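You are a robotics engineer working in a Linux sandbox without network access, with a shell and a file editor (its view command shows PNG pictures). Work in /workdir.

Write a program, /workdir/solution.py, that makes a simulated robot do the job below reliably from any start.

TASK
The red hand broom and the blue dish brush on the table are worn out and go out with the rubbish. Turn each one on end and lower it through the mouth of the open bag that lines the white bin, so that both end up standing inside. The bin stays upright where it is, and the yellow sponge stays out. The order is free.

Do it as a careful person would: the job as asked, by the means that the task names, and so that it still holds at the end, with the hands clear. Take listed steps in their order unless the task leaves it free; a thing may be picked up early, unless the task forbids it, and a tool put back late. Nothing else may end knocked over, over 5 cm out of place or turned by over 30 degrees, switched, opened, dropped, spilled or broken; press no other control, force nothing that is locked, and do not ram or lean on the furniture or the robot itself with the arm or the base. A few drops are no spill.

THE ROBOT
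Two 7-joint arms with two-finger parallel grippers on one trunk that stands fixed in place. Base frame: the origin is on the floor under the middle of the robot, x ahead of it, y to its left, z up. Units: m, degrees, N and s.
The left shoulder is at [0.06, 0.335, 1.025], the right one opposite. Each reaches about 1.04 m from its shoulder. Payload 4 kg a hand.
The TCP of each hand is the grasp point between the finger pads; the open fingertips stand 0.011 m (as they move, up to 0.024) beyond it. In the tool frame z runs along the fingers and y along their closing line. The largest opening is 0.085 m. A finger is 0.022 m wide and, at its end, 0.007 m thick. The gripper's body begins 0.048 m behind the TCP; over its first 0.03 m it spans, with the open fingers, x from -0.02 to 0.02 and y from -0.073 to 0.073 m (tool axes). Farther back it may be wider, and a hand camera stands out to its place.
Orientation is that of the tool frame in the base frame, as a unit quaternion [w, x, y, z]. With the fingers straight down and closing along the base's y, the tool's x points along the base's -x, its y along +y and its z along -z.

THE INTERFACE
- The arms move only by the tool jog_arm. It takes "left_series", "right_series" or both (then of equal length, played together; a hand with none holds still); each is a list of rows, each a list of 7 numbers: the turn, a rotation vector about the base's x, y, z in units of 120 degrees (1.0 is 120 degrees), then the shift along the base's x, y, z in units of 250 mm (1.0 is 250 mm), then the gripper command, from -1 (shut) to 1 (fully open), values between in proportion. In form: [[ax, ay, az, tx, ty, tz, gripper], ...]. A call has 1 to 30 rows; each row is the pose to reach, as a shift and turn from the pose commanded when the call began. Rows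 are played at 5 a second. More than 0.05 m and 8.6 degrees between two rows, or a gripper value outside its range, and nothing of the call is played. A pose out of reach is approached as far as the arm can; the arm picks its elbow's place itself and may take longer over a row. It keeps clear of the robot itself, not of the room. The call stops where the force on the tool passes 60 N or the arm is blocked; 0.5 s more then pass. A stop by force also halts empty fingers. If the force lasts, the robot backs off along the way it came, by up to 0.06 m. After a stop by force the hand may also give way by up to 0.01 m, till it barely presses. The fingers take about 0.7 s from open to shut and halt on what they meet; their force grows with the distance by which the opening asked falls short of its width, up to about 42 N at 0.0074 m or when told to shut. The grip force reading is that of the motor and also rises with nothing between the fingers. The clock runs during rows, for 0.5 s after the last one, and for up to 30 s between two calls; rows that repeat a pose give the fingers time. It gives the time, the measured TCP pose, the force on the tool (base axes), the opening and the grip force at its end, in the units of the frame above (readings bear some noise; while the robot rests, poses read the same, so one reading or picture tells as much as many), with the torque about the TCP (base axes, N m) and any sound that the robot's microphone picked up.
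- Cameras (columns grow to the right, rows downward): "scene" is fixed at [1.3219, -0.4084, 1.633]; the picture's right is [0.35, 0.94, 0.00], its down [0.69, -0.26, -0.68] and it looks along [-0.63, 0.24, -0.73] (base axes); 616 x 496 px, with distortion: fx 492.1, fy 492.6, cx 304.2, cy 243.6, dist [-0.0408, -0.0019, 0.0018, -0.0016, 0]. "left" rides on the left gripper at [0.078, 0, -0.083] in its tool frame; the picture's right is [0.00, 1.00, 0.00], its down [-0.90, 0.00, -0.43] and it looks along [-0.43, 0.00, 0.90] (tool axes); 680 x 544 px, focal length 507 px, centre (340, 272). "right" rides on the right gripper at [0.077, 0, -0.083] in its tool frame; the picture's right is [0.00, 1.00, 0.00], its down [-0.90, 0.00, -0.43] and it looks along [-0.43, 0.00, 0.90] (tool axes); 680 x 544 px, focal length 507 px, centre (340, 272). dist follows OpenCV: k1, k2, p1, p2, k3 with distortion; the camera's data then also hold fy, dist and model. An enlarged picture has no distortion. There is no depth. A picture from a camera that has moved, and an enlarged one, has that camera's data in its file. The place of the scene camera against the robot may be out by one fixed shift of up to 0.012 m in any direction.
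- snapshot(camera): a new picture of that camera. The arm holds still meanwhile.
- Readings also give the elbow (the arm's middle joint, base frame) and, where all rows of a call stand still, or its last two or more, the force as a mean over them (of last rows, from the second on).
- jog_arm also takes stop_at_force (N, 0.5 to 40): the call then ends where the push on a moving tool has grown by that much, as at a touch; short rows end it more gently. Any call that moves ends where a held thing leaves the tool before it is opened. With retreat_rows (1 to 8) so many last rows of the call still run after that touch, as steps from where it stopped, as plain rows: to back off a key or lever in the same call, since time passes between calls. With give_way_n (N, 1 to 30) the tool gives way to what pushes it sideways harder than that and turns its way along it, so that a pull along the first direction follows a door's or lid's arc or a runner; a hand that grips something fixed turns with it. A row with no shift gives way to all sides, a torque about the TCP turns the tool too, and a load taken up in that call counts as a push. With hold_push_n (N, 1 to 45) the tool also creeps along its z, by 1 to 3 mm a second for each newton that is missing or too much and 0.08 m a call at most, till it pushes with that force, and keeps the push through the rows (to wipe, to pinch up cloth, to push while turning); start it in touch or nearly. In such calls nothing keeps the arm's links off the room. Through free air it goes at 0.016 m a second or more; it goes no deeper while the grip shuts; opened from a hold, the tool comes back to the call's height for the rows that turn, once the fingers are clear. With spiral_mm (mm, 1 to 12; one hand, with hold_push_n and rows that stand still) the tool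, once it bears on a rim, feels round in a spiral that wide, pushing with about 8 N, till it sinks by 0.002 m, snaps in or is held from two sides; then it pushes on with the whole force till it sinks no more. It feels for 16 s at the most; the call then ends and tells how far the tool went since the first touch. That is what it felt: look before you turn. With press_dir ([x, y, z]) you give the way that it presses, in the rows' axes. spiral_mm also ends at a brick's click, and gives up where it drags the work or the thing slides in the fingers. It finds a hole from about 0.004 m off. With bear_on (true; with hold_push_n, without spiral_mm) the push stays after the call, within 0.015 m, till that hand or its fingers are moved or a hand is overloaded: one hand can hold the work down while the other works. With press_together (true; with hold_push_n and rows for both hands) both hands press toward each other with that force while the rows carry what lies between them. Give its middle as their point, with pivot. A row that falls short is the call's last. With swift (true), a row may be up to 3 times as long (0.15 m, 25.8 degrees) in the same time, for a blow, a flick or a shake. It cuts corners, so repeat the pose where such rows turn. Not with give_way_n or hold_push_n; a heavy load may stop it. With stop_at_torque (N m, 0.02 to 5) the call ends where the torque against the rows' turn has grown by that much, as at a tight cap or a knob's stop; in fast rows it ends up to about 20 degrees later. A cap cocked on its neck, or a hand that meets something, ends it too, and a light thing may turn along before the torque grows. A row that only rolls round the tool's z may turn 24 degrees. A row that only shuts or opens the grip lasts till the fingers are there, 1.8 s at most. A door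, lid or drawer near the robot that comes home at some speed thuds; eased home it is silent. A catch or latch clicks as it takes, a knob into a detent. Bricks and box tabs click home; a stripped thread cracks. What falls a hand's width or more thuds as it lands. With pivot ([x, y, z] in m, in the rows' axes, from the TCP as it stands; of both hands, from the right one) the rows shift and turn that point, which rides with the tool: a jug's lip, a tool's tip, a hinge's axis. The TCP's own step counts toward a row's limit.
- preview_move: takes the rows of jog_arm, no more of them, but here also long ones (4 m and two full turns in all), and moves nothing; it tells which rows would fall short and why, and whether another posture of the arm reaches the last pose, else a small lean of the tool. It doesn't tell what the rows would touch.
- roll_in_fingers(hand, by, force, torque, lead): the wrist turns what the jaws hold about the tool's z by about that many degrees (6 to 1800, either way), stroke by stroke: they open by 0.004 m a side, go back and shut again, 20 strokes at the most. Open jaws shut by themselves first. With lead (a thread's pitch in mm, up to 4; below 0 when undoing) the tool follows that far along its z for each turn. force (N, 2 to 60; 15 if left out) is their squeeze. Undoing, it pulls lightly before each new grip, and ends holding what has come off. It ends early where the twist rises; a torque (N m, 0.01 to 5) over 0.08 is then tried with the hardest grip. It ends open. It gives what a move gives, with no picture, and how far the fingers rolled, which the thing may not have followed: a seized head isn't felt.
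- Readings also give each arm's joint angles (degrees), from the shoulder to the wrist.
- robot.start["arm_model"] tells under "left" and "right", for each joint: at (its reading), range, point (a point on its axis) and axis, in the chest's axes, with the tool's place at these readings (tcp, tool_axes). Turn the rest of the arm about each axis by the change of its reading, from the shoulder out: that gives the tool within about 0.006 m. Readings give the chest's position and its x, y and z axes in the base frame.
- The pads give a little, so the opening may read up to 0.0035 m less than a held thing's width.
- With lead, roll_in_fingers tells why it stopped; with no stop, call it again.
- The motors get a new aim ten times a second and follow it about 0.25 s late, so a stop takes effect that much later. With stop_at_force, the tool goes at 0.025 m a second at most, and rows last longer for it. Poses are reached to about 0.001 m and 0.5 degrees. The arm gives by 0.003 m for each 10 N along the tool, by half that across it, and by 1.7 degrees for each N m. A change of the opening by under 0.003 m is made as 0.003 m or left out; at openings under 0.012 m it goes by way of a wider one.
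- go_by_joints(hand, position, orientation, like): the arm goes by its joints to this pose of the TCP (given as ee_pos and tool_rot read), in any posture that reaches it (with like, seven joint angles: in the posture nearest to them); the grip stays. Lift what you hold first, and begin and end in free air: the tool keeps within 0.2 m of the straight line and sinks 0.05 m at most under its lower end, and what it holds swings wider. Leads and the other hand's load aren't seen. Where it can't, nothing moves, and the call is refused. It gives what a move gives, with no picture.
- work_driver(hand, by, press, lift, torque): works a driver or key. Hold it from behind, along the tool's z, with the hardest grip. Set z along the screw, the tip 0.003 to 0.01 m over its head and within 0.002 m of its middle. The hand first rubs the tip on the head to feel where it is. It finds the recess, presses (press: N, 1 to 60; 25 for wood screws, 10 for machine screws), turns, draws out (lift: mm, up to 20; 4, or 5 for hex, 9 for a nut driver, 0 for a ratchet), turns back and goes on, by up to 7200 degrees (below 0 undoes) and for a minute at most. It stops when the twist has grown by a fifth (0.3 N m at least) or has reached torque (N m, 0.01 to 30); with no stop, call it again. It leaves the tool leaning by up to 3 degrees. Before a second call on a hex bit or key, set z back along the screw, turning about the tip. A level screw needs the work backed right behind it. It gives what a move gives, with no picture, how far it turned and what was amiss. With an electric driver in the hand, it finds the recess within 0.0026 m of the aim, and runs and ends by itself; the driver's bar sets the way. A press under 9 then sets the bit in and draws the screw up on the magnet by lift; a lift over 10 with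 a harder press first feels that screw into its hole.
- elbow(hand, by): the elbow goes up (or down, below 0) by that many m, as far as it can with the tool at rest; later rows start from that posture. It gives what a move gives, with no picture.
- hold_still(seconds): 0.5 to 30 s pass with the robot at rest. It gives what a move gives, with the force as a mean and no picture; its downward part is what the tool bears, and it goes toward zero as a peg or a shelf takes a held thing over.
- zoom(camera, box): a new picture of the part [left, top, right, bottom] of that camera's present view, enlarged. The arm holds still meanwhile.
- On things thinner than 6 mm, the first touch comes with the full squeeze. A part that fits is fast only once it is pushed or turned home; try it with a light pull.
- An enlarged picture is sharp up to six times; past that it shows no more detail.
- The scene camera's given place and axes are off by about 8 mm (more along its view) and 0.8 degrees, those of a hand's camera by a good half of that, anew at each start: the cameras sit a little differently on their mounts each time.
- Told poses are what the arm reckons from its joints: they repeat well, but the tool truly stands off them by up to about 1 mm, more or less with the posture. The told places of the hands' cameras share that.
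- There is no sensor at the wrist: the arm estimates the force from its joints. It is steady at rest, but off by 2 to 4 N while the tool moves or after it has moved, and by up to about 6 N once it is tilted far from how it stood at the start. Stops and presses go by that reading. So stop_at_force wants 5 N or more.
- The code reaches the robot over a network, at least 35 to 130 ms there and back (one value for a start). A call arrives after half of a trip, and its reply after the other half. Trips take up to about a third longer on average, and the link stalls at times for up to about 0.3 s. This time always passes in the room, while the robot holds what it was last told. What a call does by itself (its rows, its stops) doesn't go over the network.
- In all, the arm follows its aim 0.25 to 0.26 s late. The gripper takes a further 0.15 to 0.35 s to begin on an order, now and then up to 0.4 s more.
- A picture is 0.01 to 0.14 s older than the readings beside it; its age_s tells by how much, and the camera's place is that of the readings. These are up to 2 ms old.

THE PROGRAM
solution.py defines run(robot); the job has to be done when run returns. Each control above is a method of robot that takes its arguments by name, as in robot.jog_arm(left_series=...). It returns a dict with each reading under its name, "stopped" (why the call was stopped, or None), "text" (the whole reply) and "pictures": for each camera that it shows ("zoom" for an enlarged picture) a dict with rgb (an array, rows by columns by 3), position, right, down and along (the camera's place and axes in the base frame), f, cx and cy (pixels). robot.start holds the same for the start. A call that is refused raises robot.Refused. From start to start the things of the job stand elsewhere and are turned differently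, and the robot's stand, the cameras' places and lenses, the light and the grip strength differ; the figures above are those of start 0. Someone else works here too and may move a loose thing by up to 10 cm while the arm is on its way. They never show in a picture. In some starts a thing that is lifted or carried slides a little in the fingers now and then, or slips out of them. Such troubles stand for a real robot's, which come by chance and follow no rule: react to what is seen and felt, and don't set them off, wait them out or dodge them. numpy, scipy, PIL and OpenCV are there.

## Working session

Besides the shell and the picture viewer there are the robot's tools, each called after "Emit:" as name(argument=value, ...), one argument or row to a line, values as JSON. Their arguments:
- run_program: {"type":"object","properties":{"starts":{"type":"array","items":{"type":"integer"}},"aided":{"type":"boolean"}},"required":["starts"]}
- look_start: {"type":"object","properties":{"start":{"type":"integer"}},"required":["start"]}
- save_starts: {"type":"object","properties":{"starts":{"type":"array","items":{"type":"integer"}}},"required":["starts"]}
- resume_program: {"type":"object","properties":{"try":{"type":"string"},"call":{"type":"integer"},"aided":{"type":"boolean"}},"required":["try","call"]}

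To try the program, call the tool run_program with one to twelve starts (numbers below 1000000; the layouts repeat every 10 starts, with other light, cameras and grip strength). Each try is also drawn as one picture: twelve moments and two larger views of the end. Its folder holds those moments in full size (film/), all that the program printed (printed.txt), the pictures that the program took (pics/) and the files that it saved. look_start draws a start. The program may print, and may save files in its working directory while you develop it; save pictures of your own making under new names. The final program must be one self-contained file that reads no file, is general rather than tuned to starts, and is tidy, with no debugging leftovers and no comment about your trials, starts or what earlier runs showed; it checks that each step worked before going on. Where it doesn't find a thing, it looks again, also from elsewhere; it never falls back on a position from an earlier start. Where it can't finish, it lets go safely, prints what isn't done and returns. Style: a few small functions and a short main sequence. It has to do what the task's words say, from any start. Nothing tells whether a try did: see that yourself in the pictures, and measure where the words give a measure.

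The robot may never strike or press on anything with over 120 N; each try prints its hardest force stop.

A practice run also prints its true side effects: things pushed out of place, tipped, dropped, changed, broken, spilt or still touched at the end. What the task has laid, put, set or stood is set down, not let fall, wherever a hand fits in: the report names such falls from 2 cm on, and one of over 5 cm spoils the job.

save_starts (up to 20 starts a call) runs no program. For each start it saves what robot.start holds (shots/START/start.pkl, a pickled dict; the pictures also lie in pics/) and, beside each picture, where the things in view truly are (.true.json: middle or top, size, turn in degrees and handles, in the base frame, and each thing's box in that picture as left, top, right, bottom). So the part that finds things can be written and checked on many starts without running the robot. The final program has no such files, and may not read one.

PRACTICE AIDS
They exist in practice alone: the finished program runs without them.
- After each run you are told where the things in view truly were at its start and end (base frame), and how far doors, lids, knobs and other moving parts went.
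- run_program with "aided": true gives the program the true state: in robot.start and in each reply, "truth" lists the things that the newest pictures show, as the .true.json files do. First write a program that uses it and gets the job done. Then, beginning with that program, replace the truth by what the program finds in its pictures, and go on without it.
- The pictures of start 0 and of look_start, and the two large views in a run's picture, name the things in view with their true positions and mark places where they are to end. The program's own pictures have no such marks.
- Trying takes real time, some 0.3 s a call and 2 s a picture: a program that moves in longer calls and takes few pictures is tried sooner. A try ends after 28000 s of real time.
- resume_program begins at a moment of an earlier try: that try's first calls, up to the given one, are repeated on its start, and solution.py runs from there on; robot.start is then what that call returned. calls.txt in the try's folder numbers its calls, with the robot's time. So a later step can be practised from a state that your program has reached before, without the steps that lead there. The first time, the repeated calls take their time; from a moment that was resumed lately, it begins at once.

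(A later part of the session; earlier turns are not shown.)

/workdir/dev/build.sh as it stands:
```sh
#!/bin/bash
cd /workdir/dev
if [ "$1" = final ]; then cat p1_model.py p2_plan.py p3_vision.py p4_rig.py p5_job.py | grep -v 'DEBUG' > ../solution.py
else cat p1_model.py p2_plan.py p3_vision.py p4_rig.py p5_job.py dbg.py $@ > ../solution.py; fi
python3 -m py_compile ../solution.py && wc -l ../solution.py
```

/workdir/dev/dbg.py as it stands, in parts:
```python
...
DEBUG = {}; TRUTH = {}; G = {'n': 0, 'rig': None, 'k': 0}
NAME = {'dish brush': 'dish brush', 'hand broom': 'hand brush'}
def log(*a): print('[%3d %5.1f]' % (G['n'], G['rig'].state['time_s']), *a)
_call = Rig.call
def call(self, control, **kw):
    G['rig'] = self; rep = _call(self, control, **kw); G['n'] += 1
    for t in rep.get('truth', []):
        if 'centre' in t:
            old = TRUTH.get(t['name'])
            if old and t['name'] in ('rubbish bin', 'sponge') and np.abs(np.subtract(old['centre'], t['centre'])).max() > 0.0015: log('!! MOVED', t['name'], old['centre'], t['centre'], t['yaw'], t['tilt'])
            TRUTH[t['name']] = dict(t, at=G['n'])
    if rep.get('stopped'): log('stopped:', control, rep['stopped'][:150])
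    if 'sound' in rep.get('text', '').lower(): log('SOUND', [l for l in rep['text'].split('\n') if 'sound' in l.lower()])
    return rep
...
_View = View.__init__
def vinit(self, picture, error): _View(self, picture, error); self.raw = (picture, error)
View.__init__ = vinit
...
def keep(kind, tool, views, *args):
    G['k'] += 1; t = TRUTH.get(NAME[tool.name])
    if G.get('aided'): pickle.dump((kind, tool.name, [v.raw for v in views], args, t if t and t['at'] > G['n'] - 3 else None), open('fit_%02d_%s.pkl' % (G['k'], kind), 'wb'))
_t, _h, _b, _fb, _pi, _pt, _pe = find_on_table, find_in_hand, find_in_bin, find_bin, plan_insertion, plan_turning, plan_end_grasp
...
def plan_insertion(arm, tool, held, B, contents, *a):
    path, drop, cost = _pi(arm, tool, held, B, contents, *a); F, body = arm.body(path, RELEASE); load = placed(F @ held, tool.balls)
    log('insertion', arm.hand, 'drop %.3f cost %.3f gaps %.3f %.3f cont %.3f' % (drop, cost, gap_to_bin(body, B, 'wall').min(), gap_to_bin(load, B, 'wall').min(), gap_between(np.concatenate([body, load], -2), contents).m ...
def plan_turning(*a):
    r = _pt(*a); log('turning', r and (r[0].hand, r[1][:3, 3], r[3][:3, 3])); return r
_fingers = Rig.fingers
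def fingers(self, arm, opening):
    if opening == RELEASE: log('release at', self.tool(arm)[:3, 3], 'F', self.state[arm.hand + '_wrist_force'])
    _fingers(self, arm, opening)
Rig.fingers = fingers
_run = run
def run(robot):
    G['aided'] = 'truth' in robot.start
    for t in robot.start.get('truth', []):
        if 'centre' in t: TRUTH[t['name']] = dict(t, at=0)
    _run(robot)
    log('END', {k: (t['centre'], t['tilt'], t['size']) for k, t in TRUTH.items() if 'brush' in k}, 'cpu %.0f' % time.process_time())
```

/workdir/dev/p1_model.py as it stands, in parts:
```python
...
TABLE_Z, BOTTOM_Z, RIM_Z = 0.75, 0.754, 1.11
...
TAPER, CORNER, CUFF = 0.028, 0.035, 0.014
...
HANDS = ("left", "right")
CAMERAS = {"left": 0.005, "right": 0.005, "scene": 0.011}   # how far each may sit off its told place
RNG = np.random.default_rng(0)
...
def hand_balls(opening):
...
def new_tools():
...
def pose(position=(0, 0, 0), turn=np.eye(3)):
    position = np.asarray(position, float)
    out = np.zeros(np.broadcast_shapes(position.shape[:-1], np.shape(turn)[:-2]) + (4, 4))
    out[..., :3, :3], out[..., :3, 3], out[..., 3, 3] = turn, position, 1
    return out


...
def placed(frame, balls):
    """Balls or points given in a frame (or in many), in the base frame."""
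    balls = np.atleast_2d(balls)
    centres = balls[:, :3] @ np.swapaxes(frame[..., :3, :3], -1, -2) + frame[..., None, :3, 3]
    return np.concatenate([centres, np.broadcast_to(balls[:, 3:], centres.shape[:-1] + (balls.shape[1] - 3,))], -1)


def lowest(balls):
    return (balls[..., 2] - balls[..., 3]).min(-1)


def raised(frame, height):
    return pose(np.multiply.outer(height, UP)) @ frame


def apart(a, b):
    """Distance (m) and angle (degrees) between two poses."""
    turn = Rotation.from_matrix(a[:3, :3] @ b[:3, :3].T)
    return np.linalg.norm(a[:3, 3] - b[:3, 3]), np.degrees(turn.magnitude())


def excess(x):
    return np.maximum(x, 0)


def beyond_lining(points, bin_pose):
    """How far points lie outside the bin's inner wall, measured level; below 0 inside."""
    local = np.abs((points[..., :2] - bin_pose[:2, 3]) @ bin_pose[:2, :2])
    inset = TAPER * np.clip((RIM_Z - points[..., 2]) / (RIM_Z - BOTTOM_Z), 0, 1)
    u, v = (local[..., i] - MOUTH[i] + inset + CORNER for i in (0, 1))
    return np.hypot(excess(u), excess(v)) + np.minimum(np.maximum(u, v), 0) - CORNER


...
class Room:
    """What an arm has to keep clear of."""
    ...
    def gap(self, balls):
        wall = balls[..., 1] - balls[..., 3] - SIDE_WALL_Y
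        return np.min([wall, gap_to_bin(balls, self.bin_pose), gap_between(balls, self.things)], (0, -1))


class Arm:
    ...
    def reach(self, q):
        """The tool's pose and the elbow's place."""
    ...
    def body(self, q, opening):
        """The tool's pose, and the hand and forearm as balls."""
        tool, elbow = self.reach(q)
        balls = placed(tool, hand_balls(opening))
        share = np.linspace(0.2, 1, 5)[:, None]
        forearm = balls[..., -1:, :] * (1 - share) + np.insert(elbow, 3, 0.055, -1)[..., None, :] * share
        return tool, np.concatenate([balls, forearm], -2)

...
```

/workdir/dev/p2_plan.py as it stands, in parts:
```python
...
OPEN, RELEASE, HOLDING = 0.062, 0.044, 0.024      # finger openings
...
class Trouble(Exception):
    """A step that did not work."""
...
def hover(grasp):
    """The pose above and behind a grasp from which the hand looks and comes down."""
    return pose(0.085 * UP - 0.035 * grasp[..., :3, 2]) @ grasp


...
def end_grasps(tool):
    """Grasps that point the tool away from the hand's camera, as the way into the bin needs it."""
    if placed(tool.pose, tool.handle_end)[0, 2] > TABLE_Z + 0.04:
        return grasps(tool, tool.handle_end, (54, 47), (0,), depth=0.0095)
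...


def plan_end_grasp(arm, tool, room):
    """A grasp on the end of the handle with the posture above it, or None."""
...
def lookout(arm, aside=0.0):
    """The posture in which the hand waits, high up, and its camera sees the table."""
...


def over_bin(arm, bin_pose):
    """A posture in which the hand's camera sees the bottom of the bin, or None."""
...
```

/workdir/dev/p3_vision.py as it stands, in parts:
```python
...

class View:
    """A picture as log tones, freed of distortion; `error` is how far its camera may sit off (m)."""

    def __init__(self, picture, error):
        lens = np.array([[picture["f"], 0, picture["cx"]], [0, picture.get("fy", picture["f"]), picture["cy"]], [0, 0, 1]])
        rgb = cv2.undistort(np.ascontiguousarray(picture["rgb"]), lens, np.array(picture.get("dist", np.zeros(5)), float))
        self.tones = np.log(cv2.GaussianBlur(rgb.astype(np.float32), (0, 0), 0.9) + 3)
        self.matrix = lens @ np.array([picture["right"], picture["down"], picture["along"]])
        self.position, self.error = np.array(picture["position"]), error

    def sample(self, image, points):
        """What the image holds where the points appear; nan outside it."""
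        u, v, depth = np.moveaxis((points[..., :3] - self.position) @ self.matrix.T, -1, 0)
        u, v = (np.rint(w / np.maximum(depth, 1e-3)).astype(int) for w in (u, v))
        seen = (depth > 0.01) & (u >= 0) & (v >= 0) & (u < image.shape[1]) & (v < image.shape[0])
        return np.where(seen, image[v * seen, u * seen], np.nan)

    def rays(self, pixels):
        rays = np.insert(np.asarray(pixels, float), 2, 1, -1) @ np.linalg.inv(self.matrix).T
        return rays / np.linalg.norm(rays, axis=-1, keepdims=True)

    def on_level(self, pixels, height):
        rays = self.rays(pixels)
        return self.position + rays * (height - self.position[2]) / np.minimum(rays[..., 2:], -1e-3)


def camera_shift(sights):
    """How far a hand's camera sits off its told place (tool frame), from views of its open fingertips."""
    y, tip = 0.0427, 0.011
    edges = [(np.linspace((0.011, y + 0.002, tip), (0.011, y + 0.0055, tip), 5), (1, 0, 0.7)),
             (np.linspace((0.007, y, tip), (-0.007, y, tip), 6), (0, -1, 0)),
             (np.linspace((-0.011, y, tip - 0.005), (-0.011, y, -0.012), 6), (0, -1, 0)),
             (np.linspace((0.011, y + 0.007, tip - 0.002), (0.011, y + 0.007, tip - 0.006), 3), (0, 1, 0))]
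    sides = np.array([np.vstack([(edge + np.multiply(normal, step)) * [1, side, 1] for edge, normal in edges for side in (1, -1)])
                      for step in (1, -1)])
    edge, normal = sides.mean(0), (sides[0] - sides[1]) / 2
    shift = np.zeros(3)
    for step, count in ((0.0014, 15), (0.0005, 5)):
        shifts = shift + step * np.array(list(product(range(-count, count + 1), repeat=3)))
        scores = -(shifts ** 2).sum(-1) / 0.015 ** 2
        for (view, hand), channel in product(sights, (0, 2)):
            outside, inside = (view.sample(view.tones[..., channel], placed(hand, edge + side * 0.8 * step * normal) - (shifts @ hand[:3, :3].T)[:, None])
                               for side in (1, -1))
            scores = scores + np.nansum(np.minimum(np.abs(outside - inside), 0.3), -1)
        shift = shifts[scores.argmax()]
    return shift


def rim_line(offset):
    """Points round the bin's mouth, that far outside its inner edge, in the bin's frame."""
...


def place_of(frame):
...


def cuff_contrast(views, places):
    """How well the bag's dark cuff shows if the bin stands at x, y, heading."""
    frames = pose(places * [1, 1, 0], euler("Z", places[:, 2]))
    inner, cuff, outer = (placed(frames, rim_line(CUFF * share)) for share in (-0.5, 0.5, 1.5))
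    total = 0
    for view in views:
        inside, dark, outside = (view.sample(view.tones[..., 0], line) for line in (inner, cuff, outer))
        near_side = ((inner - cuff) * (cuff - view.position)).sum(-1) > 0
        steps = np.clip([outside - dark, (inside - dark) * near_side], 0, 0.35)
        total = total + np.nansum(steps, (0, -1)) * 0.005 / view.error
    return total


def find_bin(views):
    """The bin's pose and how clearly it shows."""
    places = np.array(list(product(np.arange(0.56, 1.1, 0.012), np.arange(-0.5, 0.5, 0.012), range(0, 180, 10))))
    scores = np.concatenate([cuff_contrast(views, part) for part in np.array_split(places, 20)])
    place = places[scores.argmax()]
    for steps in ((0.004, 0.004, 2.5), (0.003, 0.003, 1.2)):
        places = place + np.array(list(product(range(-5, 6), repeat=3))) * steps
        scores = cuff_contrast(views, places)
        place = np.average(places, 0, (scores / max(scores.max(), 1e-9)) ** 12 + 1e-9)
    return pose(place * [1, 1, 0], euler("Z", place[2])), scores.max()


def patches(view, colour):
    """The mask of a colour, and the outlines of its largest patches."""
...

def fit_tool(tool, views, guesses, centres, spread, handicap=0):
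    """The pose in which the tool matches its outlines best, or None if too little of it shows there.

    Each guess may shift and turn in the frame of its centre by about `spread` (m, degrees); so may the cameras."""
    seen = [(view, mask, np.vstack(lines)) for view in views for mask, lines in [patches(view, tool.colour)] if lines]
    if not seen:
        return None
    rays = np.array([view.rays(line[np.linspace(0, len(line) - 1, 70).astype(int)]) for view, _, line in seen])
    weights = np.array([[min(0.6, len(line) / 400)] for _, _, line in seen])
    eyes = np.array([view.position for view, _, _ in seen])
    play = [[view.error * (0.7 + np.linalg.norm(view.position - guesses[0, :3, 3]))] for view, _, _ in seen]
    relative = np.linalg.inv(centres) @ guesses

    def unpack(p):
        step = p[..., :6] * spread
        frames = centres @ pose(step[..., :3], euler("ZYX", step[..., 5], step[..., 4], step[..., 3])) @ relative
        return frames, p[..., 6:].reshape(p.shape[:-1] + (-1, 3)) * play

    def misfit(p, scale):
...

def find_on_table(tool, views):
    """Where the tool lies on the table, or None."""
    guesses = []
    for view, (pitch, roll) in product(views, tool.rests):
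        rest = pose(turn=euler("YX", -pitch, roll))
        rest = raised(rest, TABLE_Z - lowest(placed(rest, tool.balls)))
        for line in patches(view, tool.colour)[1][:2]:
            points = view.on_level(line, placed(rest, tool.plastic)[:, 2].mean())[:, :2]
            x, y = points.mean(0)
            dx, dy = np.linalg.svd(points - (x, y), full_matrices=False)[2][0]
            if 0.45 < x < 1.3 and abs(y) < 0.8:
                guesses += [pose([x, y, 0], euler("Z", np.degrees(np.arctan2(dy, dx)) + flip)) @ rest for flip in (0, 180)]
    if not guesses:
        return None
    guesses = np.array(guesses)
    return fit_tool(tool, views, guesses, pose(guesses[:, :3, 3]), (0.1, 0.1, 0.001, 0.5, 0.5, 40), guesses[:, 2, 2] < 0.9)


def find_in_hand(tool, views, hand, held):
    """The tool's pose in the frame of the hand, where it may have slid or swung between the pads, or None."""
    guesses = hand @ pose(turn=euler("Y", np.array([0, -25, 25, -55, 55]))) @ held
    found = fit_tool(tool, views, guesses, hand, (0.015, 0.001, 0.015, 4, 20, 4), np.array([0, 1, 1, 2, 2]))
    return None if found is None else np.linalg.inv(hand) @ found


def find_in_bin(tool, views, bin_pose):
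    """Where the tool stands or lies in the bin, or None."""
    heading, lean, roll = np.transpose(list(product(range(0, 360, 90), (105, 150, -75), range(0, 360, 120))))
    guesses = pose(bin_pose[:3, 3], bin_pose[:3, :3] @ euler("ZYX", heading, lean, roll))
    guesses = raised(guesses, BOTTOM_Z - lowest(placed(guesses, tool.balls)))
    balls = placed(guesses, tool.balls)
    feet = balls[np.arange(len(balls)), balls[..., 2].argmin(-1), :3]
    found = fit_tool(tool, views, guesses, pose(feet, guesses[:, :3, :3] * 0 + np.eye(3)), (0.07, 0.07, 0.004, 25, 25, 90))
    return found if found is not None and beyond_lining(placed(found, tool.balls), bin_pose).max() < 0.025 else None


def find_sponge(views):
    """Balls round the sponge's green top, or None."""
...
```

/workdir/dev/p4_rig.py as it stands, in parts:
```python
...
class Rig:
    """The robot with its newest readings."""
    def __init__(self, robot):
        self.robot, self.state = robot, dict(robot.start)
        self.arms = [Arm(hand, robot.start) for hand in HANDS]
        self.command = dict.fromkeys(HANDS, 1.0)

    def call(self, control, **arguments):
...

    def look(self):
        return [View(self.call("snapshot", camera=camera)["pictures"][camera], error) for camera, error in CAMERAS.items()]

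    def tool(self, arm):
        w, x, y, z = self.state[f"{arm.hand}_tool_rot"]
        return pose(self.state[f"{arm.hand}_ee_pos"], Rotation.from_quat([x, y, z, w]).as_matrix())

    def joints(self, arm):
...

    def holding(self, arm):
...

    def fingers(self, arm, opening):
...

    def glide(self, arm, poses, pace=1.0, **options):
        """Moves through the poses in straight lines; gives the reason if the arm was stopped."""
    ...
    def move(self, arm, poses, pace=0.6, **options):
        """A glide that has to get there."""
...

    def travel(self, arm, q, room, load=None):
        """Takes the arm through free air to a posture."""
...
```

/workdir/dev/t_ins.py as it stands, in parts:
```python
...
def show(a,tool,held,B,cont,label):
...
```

```bash
cd /workdir/dev; python3 - <<'EOF'
s=open('p1_model.py').read()
s=s.replace('CAMERAS = {"left": 0.005, "right": 0.005, "scene": 0.011}','CAMERAS = {"left": 0.002, "right": 0.002, "scene": 0.013}')
open('p1_model.py','w').write(s)

s=open('p3_vision.py').read()
s=s.replace('''    def __init__(self, picture, error):''','''    def __init__(self, picture, error, shift=0.0):''').replace('''np.array(picture["position"]), error
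''','''np.array(picture["position"]) + shift, error

    def doubt(self, point):
        """How far off a point may appear (m)."""
        return np.hypot(self.error, 0.008 * np.linalg.norm(point - self.position))
''').replace('y, tip = 0.0427, 0.011','y, tip = 0.0427, 0.0097')
s=s.replace('* 0.005 / view.error','* 0.0045 / view.doubt(cuff.mean((0, 1)))')
s=s.replace('''def find_bin(views):
    """The bin's pose and how clearly it shows."""
    places = np.array(list(product(np.arange(0.56, 1.1, 0.012), np.arange(-0.5, 0.5, 0.012), range(0, 180, 10))))
    scores = np.concatenate([cuff_contrast(views, part) for part in np.array_split(places, 20)])
''','''def find_bin(views, middle=(0.83, 0), reach=(0.28, 0.5)):
    """The bin's pose and how clearly it shows."""
    places = np.array(list(product(*(np.arange(m - r, m + r, 0.012) for m, r in zip(middle, reach)), range(0, 180, 10))))
    scores = cuff_contrast(views, places)
''').replace('''    inner, cuff, outer = (placed(frames, rim_line(CUFF * share)) for share in (-0.5, 0.5, 1.5))''','''    inner, cuff, outer = (placed(frames, rim_line(CUFF * share)).astype(np.float32) for share in (-0.5, 0.5, 1.5))''')
s=s.replace('''def fit_tool(tool, views, guesses,''','''def sightings(tool, views, wanted=lambda view, line: True):
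    """The views that show the tool's colour, each with its mask and the wanted outlines."""
    found = [(view, *patches(view, tool.colour)) for view in views]
    found = [(view, mask, [line for line in lines if wanted(view, line)]) for view, mask, lines in found]
    return [sighting for sighting in found if sighting[2]]


def through_mouth(view, line, bin_pose):
    return view.position[2] > RIM_Z and np.median(beyond_lining(view.on_level(line, RIM_Z), bin_pose)) < 0.005


def fit_tool(tool, seen, guesses,''').replace('''    seen = [(view, mask, np.vstack(lines)) for view in views for mask, lines in [patches(view, tool.colour)] if lines]
''','''    seen = [(view, mask, np.vstack(lines)) for view, mask, lines in seen]
''').replace('[[view.error * (0.7 + np.linalg.norm(view.position - guesses[0, :3, 3]))] for','[[view.doubt(guesses[0, :3, 3])] for')
s=s.replace('''def find_on_table(tool, views):
    """Where the tool lies on the table, or None."""
    guesses = []
    for view, (pitch, roll) in product(views, tool.rests):''','''def find_on_table(tool, views, bin_pose):
    """Where the tool lies on the table, or None."""
    seen, guesses = sightings(tool, views, lambda view, line: not through_mouth(view, line, bin_pose)), []
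    for (view, _, lines), (pitch, roll) in product(seen, tool.rests):''').replace('for line in patches(view, tool.colour)[1][:2]:','for line in lines[:2]:')
s=s.replace('return fit_tool(tool, views, guesses, pose(guesses','return fit_tool(tool, seen, guesses, pose(guesses').replace('fit_tool(tool, views, guesses, hand,','fit_tool(tool, sightings(tool, views), guesses, hand,')
s=s.replace('''    found = fit_tool(tool, views, guesses, pose(feet, guesses[:, :3, :3] * 0 + np.eye(3)), (0.07''','''    seen = sightings(tool, views, lambda view, line: through_mouth(view, line, bin_pose))
    found = fit_tool(tool, seen, guesses, pose(feet), (0.07''')
open('p3_vision.py','w').write(s)

s=open('p4_rig.py').read()
a=s.index('    def look(self)'); b=s.index('    def tool(self')
s=s[:a]+'''    def picture(self, camera):
        return self.call("snapshot", camera=camera)["pictures"][camera]

    def calibrate(self, arm, start_pose):
        """Learns where the hand's camera sits, from the open fingers before two backgrounds."""
        pictures = self.robot.start["pictures"][arm.hand], self.picture(arm.hand)
        self.shifts[arm] = camera_shift([(View(picture, 0), hand) for picture, hand in zip(pictures, (start_pose, self.tool(arm)))])

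    def look(self):
        shifts = {arm.hand: self.tool(arm)[:3, :3] @ shift for arm, shift in self.shifts.items()}
        return [View(self.picture(camera), error, shifts.get(camera, 0.0)) for camera, error in CAMERAS.items()]

'''+s[b:]
s=s.replace('self.command = dict.fromkeys(HANDS, 1.0)','self.command, self.shifts = dict.fromkeys(HANDS, 1.0), {}')
open('p4_rig.py','w').write(s)
EOF
cat > p5_job.py <<'EOF'


# ---------------------------------------------------------------- the job

class Job:
    """The steps of the job, and what is known of the table."""

    def __init__(self, robot):
        self.rig, self.tools, self.binned = Rig(robot), new_tools(), []
        self.bin_pose, self.sponge = pose([0.85, 0, 0]), np.zeros((0, 4))

    def balls_of(self, tools):
        return np.vstack([np.zeros((0, 4))] + [placed(tool.pose, tool.balls) for tool in tools if tool.pose is not None])

    def room(self, arm, but=None):
        """What is in the way of this arm, apart from one tool."""
        other = next(a for a in self.rig.arms if a is not arm)
        lying = self.balls_of(tool for tool in self.tools if tool is not but and tool not in self.binned)
        return Room(self.bin_pose, np.vstack([other.body(self.rig.joints(other), OPEN)[1][::2], self.sponge, lying]))

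    def withdraw(self, arm, aside=0.0):
        q = lookout(arm, aside)
        if apart(self.rig.tool(arm), arm.reach(q)[0])[0] > 0.02:
            self.rig.travel(arm, q, self.room(arm))

    def prepare(self):
        """Lifts the hands over the height of the bin, turns their cameras to the table and calibrates them."""
        for arm in self.rig.arms:
            start_pose = self.rig.tool(arm)
            back = pose([-0.06, 0, 0.08]) @ start_pose
            self.rig.glide(arm, [back, raised(back, excess(RIM_Z + 0.08 - back[2, 3]))])
            self.withdraw(arm)
            self.rig.calibrate(arm, start_pose)

    def see_table(self, views, tools):
        for tool in tools:
            tool.pose = find_on_table(tool, views, self.bin_pose)
        sponge = find_sponge(views)
        self.sponge = self.sponge if sponge is None else sponge

    def see_bin(self, views):
        """Follows the bin if it no longer stands where it stood."""
        bin_pose, clarity = find_bin(views, self.bin_pose[:2, 3], (0.12, 0.12))
        if clarity > max(CLEAR, 1.7 * cuff_contrast(views, np.array([place_of(self.bin_pose)]))[0]):
            self.bin_pose = bin_pose

    def survey(self, wanted):
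        """Finds the bin and the things on the table, from other places too if the wanted tool does not show."""
        views = []
        for aside in (0.0, 0.13, -0.13):
            for arm in self.rig.arms:
                self.withdraw(arm, aside)
            views += self.rig.look()
            bin_pose, clarity = find_bin(views)
            if clarity > CLEAR:
                self.bin_pose = bin_pose
                self.see_table(views, [tool for tool in self.tools if tool not in self.binned])
                if wanted.pose is not None or self.see_inside(self.rig.arms[int(bin_pose[1, 3] < 0)], wanted):
                    return
        raise Trouble(f"the {wanted.name if clarity > CLEAR else 'bin'} was not found")

    def pick_up(self, arm, tool, grasp, q):
        """Grasps and lifts the tool; gives its pose in the hand, or None if it lies elsewhere by now."""
        rig, planned = self.rig, tool.pose
        rig.fingers(arm, OPEN)
        rig.travel(arm, q, self.room(arm))
        views = rig.look()
        self.see_bin(views)
        self.see_table(views, [tool])
        if tool.pose is None:
            raise Trouble(f"the {tool.name} is out of sight")
        distance, angle = apart(tool.pose, planned)
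        grasp = tool.pose @ np.linalg.inv(planned) @ grasp
        if distance > 0.03 or angle > 10 or self.room(arm, tool).gap(placed(grasp, hand_balls(OPEN))) < 0.008:
            return None
        try:
            rig.move(arm, [raised(grasp, 0.05)])
            rig.move(arm, [grasp], stop_at_force=9)
            rig.fingers(arm, 0)
            expected = np.linalg.inv(grasp) @ tool.pose
            held = self.see_load(arm, tool, expected)
            if apart(np.linalg.inv(held), np.linalg.inv(expected))[0] > 0.025:
                raise Trouble(f"the {tool.name} is not held where it should be")
        except Trouble:
            rig.fingers(arm, OPEN)
            rig.glide(arm, [hover(grasp)], 0.6)
            raise
        rig.move(arm, [hover(grasp)], 0.4)
        return self.see_load(arm, tool, held)

    def see_load(self, arm, tool, held, views=None):
        """Checks the hold and measures it anew."""
        if not self.rig.holding(arm):
            raise Trouble(f"the {tool.name} is not in the hand")
        found = find_in_hand(tool, views or self.rig.look(), self.rig.tool(arm), held)
        return held if found is None else found

    def lay_down(self, arm, tool, held, target, q):
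        """Carries the tool to the table, feels for it and lets go there."""
        rig = self.rig
        rig.travel(arm, q, self.room(arm, tool), placed(held, tool.balls))
        rig.move(arm, [raised(target, 0.025)], 0.4)
        rig.glide(arm, [raised(target, -0.002)], stop_at_force=6)
        rig.fingers(arm, OPEN)
        rig.move(arm, [hover(target)])
        self.see_table(rig.look(), [tool])

    def bring_over_mouth(self, arm, tool, held):
        """Turns the tool on end over the bin; gives the way down, planned for the hold and bin as seen from there."""
        rig, contents = self.rig, self.balls_of(self.binned)
        path = plan_insertion(arm, tool, held, self.bin_pose, contents)[0]
        for _ in range(4):
            rig.travel(arm, path[0], self.room(arm, tool), placed(held, tool.balls))
            views = rig.look()
            held = self.see_load(arm, tool, held, views)
            self.see_bin(views)
            path, drop, cost = plan_insertion(arm, tool, held, self.bin_pose, contents, path[-1])
            distance, angle = apart(rig.tool(arm), arm.reach(path[0])[0])
            if distance < 0.03 and angle < 10:
                break
        if drop > 0.03 or cost > 0.3:
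            raise Trouble(f"the hand cannot follow the {tool.name} into the bin")
        return arm.reach(path)[0], held

    def stand_in_bin(self, arm, tool, held):
        """Lowers the tool until it stands on the bottom, lets go and draws the hand out."""
        rig = self.rig
        way, held = self.bring_over_mouth(arm, tool, held)
        rig.move(arm, way[:1], 0.5)
        try:
            for part in (way[1:5], way[5:9], way[9:12]):
                rig.move(arm, part, stop_at_force=8)
            rig.glide(arm, [*way[12:], raised(way[-1], -0.02)], stop_at_force=6)
            if rig.tool(arm)[2, 3] > way[-1][2, 3] + 0.012:
                held = self.see_load(arm, tool, held)
                if lowest(placed(rig.tool(arm) @ held, tool.balls)) > BOTTOM_Z + 0.015:
                    raise Trouble(f"the {tool.name} was held up over the bottom")
            tool.pose = rig.tool(arm) @ held
            rig.fingers(arm, RELEASE)
        finally:
            rig.move(arm, [p for p in way[::-1] if p[2, 3] > rig.tool(arm)[2, 3] + 0.01] or way[:1], 0.5)
        if not self.see_inside(arm, tool):
            raise Trouble(f"the {tool.name} does not show in the bin")

    def see_inside(self, arm, tool):
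        """Looks into the bin from over its mouth, and tells whether the tool is there."""
        q = over_bin(arm, self.bin_pose)
        if q is not None:
            self.use(arm)
            self.rig.fingers(arm, 0.085)
            self.rig.travel(arm, q, self.room(arm, tool))
        views = self.rig.look()
        for other in self.binned:
            found = find_in_bin(other, views, self.bin_pose)
            other.pose = other.pose if found is None else found
        tool.pose = find_in_bin(tool, views, self.bin_pose)
        if tool.pose is not None:
            self.binned.append(tool)
        return tool in self.binned

    def takers(self, tool):
        """The arms that can put the tool into the bin, the one on its side of the bin first."""
        held = np.linalg.inv(end_grasps(tool)[0]) @ tool.pose
        costs = {arm: plan_insertion(arm, tool, held, self.bin_pose, self.balls_of(self.binned))[2] for arm in self.rig.arms}
        able = [arm for arm, cost in costs.items() if cost < max(0.065, 1.3 * min(costs.values()))]
        return sorted(able, key=lambda arm: arm.side * (self.bin_pose[1, 3] - tool.pose[1, 3]))

    def use(self, arm):
        for other in self.rig.arms:
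            if other is not arm:
                self.withdraw(other)

    def advance(self, tool):
        """One step with a tool that lies on the table: into the bin, or laid so that it can be."""
        takers = self.takers(tool)
        for arm in takers:
            plan = plan_end_grasp(arm, tool, self.room(arm, tool))
            if plan:
                self.use(arm)
                held = self.pick_up(arm, tool, *plan)
                if held is not None:
                    self.stand_in_bin(arm, tool, held)
                return
        for taker in takers:
            plan = plan_turning(self.rig.arms, taker, tool, self.room(taker, tool))
            if plan:
                arm, grasp, q, target, q_new = plan
                self.use(arm)
                held = self.pick_up(arm, tool, grasp, q)
                if held is not None:
                    self.lay_down(arm, tool, held, target, q_new)
                return
        raise Trouble(f"no hand can take the {tool.name} where it lies")


def run(robot):
    job = Job(robot)
    job.prepare()
    for tool in job.tools:
        tool.pose = None
        for _ in range(10):
            try:
                job.survey(tool) if tool.pose is None else job.advance(tool)
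            except Trouble as trouble:
                print(trouble)
                tool.pose = None
            if tool in job.binned:
                break
    for arm in job.rig.arms:
        job.withdraw(arm)
EOF
python3 - <<'EOF'
s=open('p3_vision.py').read()
s=s.replace('class View:','CLEAR = 12      # the least contrast at which the bin counts as found\n\n\nclass View:')
open('p3_vision.py','w').write(s)
s=open('dbg.py').read()
s=s.replace("def log(*a): print('[%3d %5.1f]' % (G['n'], G['rig'].state['time_s']), *a)","""LOG = open('log.txt', 'w'); NOTES = []; _print = print
def log(*a):
    _print('[%3d %5.1f]' % (G['n'], G['rig'].state['time_s']), *a, file=LOG, flush=True)
def print(*a): log('PRINT', *a); NOTES.append('%d:%s' % (G['n'], ' '.join(map(str, a))[:70]))""")
s=s.replace("def vinit(self, picture, error): _View(self, picture, error); self.raw = (picture, error)","def vinit(self, *a): _View(self, *a); self.raw = a")
s=s.replace("""def find_on_table(tool, views):
    P = _t(tool, views); keep('table', tool, views)""","""def find_on_table(tool, views, *a):
    P = _t(tool, views, *a); keep('table', tool, views, *a)""")
s=s.replace("log('!! MOVED',","print('!! MOVED',")
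s=s.replace("""    if opening == RELEASE: log('release at', self.tool(arm)[:3, 3], 'F', self.state[arm.hand + '_wrist_force'])
    _fingers(self, arm, opening)""","""    def tr():
        if G['aided']: self.call('snapshot', camera='scene'); self.call('snapshot', camera=arm.hand); return {k[:4]: (t['centre'], t['yaw'], t['tilt'], t.get('handles')) for k, t in TRUTH.items() if 'brush' in k and t['at'] > G['n'] - 2 and t['centre'][2] > 0.792}
    if opening == RELEASE and G.get('verbose'): log('release at', self.tool(arm)[:3, 3], 'F', self.state[arm.hand + '_wrist_force'], tr())
    _fingers(self, arm, opening)
    if opening == RELEASE and G.get('verbose'): log('released', tr())""")
s=s.replace("'q', path[-1].round().astype(int));","'q', path[-1].round().astype(int), 'corner', DEBUG['corner'], 'foot', placed(F[-1] @ held, (0.13, 0, 0.01))[0, :2], 'z %.3f' % F[-1][2, 3]);")
s=s.replace("""    _run(robot)
""","""    G['verbose'] = True
    try: _run(robot)
    finally: _print(' | '.join(NOTES))
""")
s=s.replace("log('END', {k: (t['centre'], t['tilt'], t['size'])","log('END', {k: (t['centre'], t['tilt'], t.get('handles'))")
open('dbg.py','w').write(s)
EOF
./build.sh
```

```text
1016 ../solution.py
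```

Emit:
run_program(
  starts=[0,1,2,4,5,6,7,8,9,13],
  aided=true,
)

```text
start 0: the program ran to its end; ended at 526 s after 345 calls; force stops 0; side effects: hand brush on the floor; picture: runs/023_start0/film.png
truly, at the start (base frame, m): hand brush middle [0.679, 0.07, 0.789], turned 58.0 degrees; dish brush middle [0.7, -0.542, 0.77], turned -34.0 degrees; rubbish bin middle [0.75, -0.261, 0.93], turned 88.0 degrees
truly, at the end (base frame, m): hand brush middle [0.317, -0.016, 0.03], turned 130.0 degrees; dish brush middle [0.795, -0.187, 0.877], turned -137.0 degrees
76:the right arm stopped: stopped in row 10 (right hand): the held thing  | 117:the hand broom was not found | 158:the hand broom was not found | 176:no hand can take the hand broom where it lies | 220:the hand broom was not found | 261:the hand broom was not found | 302:the hand broom was not found | 343:the hand broom was not found

start 1: the program ran to its end; ended at 200 s after 114 calls; force stops 0; side effects: none; picture: runs/023_start1/film.png
truly, at the start (base frame, m): hand brush middle [0.715, 0.399, 0.789], turned 18.0 degrees; dish brush middle [0.772, -0.419, 0.77], turned -2.0 degrees
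truly, at the end (base frame, m): hand brush middle [0.856, -0.059, 0.894], turned 129.0 degrees; rubbish bin top [0.825, 0.0, 0.754], turned 90.0 degrees; dish brush middle [0.865, 0.062, 0.873], turned -126.0 degrees

start 2: the program ran to its end; ended at 282 s after 172 calls; force stops 0; side effects: none; picture: runs/023_start2/film.png
truly, at the start (base frame, m): hand brush middle [0.67, 0.431, 0.789], turned -107.0 degrees; rubbish bin top [0.812, 0.079, 0.754], turned -5.0 degrees; dish brush middle [0.75, -0.147, 0.77], turned 178.0 degrees; rubbish bin middle [0.812, 0.079, 0.93], turned -5.0 degrees
truly, at the end (base frame, m): hand brush middle [0.821, 0.042, 0.894], turned 136.0 degrees; rubbish bin top [0.812, 0.079, 0.754], turned -5.0 degrees; dish brush middle [0.815, 0.11, 0.81], turned -32.0 degrees
26:the dish brush is not in the hand

start 4: the program ran to its end; ended at 216 s after 126 calls; force stops 0; side effects: none; picture: runs/023_start4/film.png
truly, at the start (base frame, m): hand brush middle [0.686, 0.455, 0.789], turned 116.0 degrees; dish brush middle [0.702, -0.308, 0.77], turned -14.0 degrees; rubbish bin middle [0.655, -0.001, 0.93], turned 115.0 degrees
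truly, at the end (base frame, m): hand brush middle [0.703, -0.039, 0.894], turned 152.0 degrees; rubbish bin top [0.655, -0.001, 0.754], turned 115.0 degrees; dish brush middle [0.667, 0.081, 0.873], turned -110.0 degrees

start 5: the program ran to its end; ended at 283 s after 177 calls; force stops 0; side effects: none; picture: runs/023_start5/film.png
truly, at the start (base frame, m): hand brush middle [0.757, 0.546, 0.789], turned -88.0 degrees; dish brush middle [0.67, -0.459, 0.77], turned 100.0 degrees; rubbish bin middle [0.732, -0.069, 0.93], turned 173.0 degrees
truly, at the end (base frame, m): hand brush middle [0.753, -0.117, 0.898], turned 149.0 degrees; rubbish bin top [0.732, -0.069, 0.754], turned 173.0 degrees; dish brush middle [0.811, -0.042, 0.875], turned -136.0 degrees
54:the dish brush is not held where it should be

start 6: the program ran to its end; ended at 669 s after 378 calls; force stops 0; side effects: dish brush on the floor; picture: runs/023_start6/film.png
truly, at the start (base frame, m): hand brush middle [0.669, 0.596, 0.789], turned -116.0 degrees; dish brush middle [0.735, -0.418, 0.77], turned -38.0 degrees; rubbish bin middle [0.775, 0.0, 0.93], turned 90.0 degrees
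truly, at the end (base frame, m): hand brush middle [0.801, -0.057, 0.894], turned 128.0 degrees; rubbish bin top [0.775, 0.0, 0.754], turned 90.0 degrees
46:the dish brush was held up over the bottom | 58:the dish brush is out of sight | 99:the dish brush was not found | 140:the dish brush was not found | 181:the dish brush was not found | 222:the dish brush was not found | 263:the dish brush was not found | 305:the dish brush was not found

start 7: the program ran to its end; ended at 260 s after 165 calls; force stops 0; side effects: none; picture: runs/023_start7/film.png
truly, at the start (base frame, m): hand brush middle [0.886, 0.31, 0.789], turned -93.0 degrees; dish brush middle [0.801, -0.3, 0.77], turned -87.0 degrees; rubbish bin middle [0.825, 0.0, 0.93], turned 90.0 degrees
truly, at the end (base frame, m): hand brush middle [0.838, -0.058, 0.894], turned 133.0 degrees; rubbish bin top [0.825, 0.0, 0.754], turned 90.0 degrees; dish brush middle [0.85, 0.057, 0.872], turned -99.0 degrees

start 8: the program ran to its end; ended at 315 s after 185 calls; force stops 0; side effects: dish brush on the floor; picture: runs/023_start8/film.png
truly, at the start (base frame, m): hand brush middle [0.726, 0.385, 0.789], turned -30.0 degrees; dish brush middle [0.752, -0.209, 0.77], turned -164.0 degrees; rubbish bin middle [0.793, 0.034, 0.93], turned 3.0 degrees
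truly, at the end (base frame, m): hand brush middle [0.85, 0.012, 0.894], turned 145.0 degrees; rubbish bin top [0.793, 0.034, 0.754], turned 3.0 degrees
26:the dish brush is not in the hand | 77:the right arm stopped: stopped in row 7 (right hand): the held thing l | 118:the dish brush was held up over the bottom | 136:the dish brush is out of sight

start 9: the program ran to its end; ended at 295 s after 183 calls; force stops 0; side effects: dish brush on the floor; picture: runs/023_start9/film.png
truly, at the start (base frame, m): hand brush middle [0.77, 0.186, 0.789], turned 116.0 degrees; dish brush middle [0.634, -0.408, 0.77], turned 31.0 degrees; rubbish bin middle [0.663, -0.079, 0.93], turned 176.0 degrees
truly, at the end (base frame, m): hand brush middle [0.808, 0.177, 0.768], turned 126.0 degrees; dish brush middle [0.27, -0.54, 0.013], turned 23.0 degrees
28:the right arm stopped: stopped in row 5 (right hand): the held thing l | 49:the right arm stopped: stopped in row 4 (right hand): the held thing l | 74:the right arm stopped: stopped in row 8 (right hand): the held thing l | 113:the dish brush was held up over the bottom | 124:the dish brush is out of sight | 148:the left arm stopped: stopped in row 6 (left hand): the held thing lef | 172:the left arm stopped: stopped in row 3 (left hand): the held thing lef | 177:no hand can take the hand broom where it lies | 180:no hand can take the hand broom where it lies | 183:no hand can take the hand broom where it lies

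start 13: the program ran to its end; ended at 569 s after 355 calls; force stops 0; side effects: dish brush on the floor; picture: runs/023_start13/film.png
truly, at the start (base frame, m): hand brush middle [0.741, 0.443, 0.789], turned -30.0 degrees; dish brush middle [0.731, -0.364, 0.77], turned -5.0 degrees; rubbish bin middle [0.715, 0.143, 0.93], turned -180.0 degrees
truly, at the end (base frame, m): hand brush middle [0.684, 0.169, 0.89], turned -31.0 degrees; dish brush middle [0.108, -0.477, 0.012], turned -13.0 degrees
47:the dish brush was held up over the bottom | 59:the dish brush is out of sight | 101:the dish brush was not found | 142:the dish brush was not found | 183:the dish brush was not found | 224:the dish brush was not found | 265:the dish brush was not found | 306:the dish brush was not found
```

```bash
cd /workdir; ls; ls runs | tail -30; wc -l dev/p*.py dev/dbg.py; cat dev/build.sh
```

```text
__pycache__
dev
pics
runs
shots
solution.py
start0
019_start5
019_start6
019_start7
019_start8
019_start9
020_start11
020_start13
020_start14
020_start15
020_start16
020_start17
020_start18
020_start19
020_start20
020_start22
020_start24
020_start25
021_start17
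022_start1
022_start3
023_start0
023_start1
023_start13
023_start2
023_start4
023_start5
023_start6
023_start7
023_start8
023_start9
  197 dev/p1_model.py
  224 dev/p2_plan.py
  220 dev/p3_vision.py
   92 dev/p4_rig.py
  210 dev/p5_job.py
   73 dev/dbg.py
 1016 total
#!/bin/bash
cd /workdir/dev
if [ "$1" = final ]; then cat p1_model.py p2_plan.py p3_vision.py p4_rig.py p5_job.py | grep -v 'DEBUG' > ../solution.py
else cat p1_model.py p2_plan.py p3_vision.py p4_rig.py p5_job.py dbg.py $@ > ../solution.py; fi
python3 -m py_compile ../solution.py && wc -l ../solution.py
```

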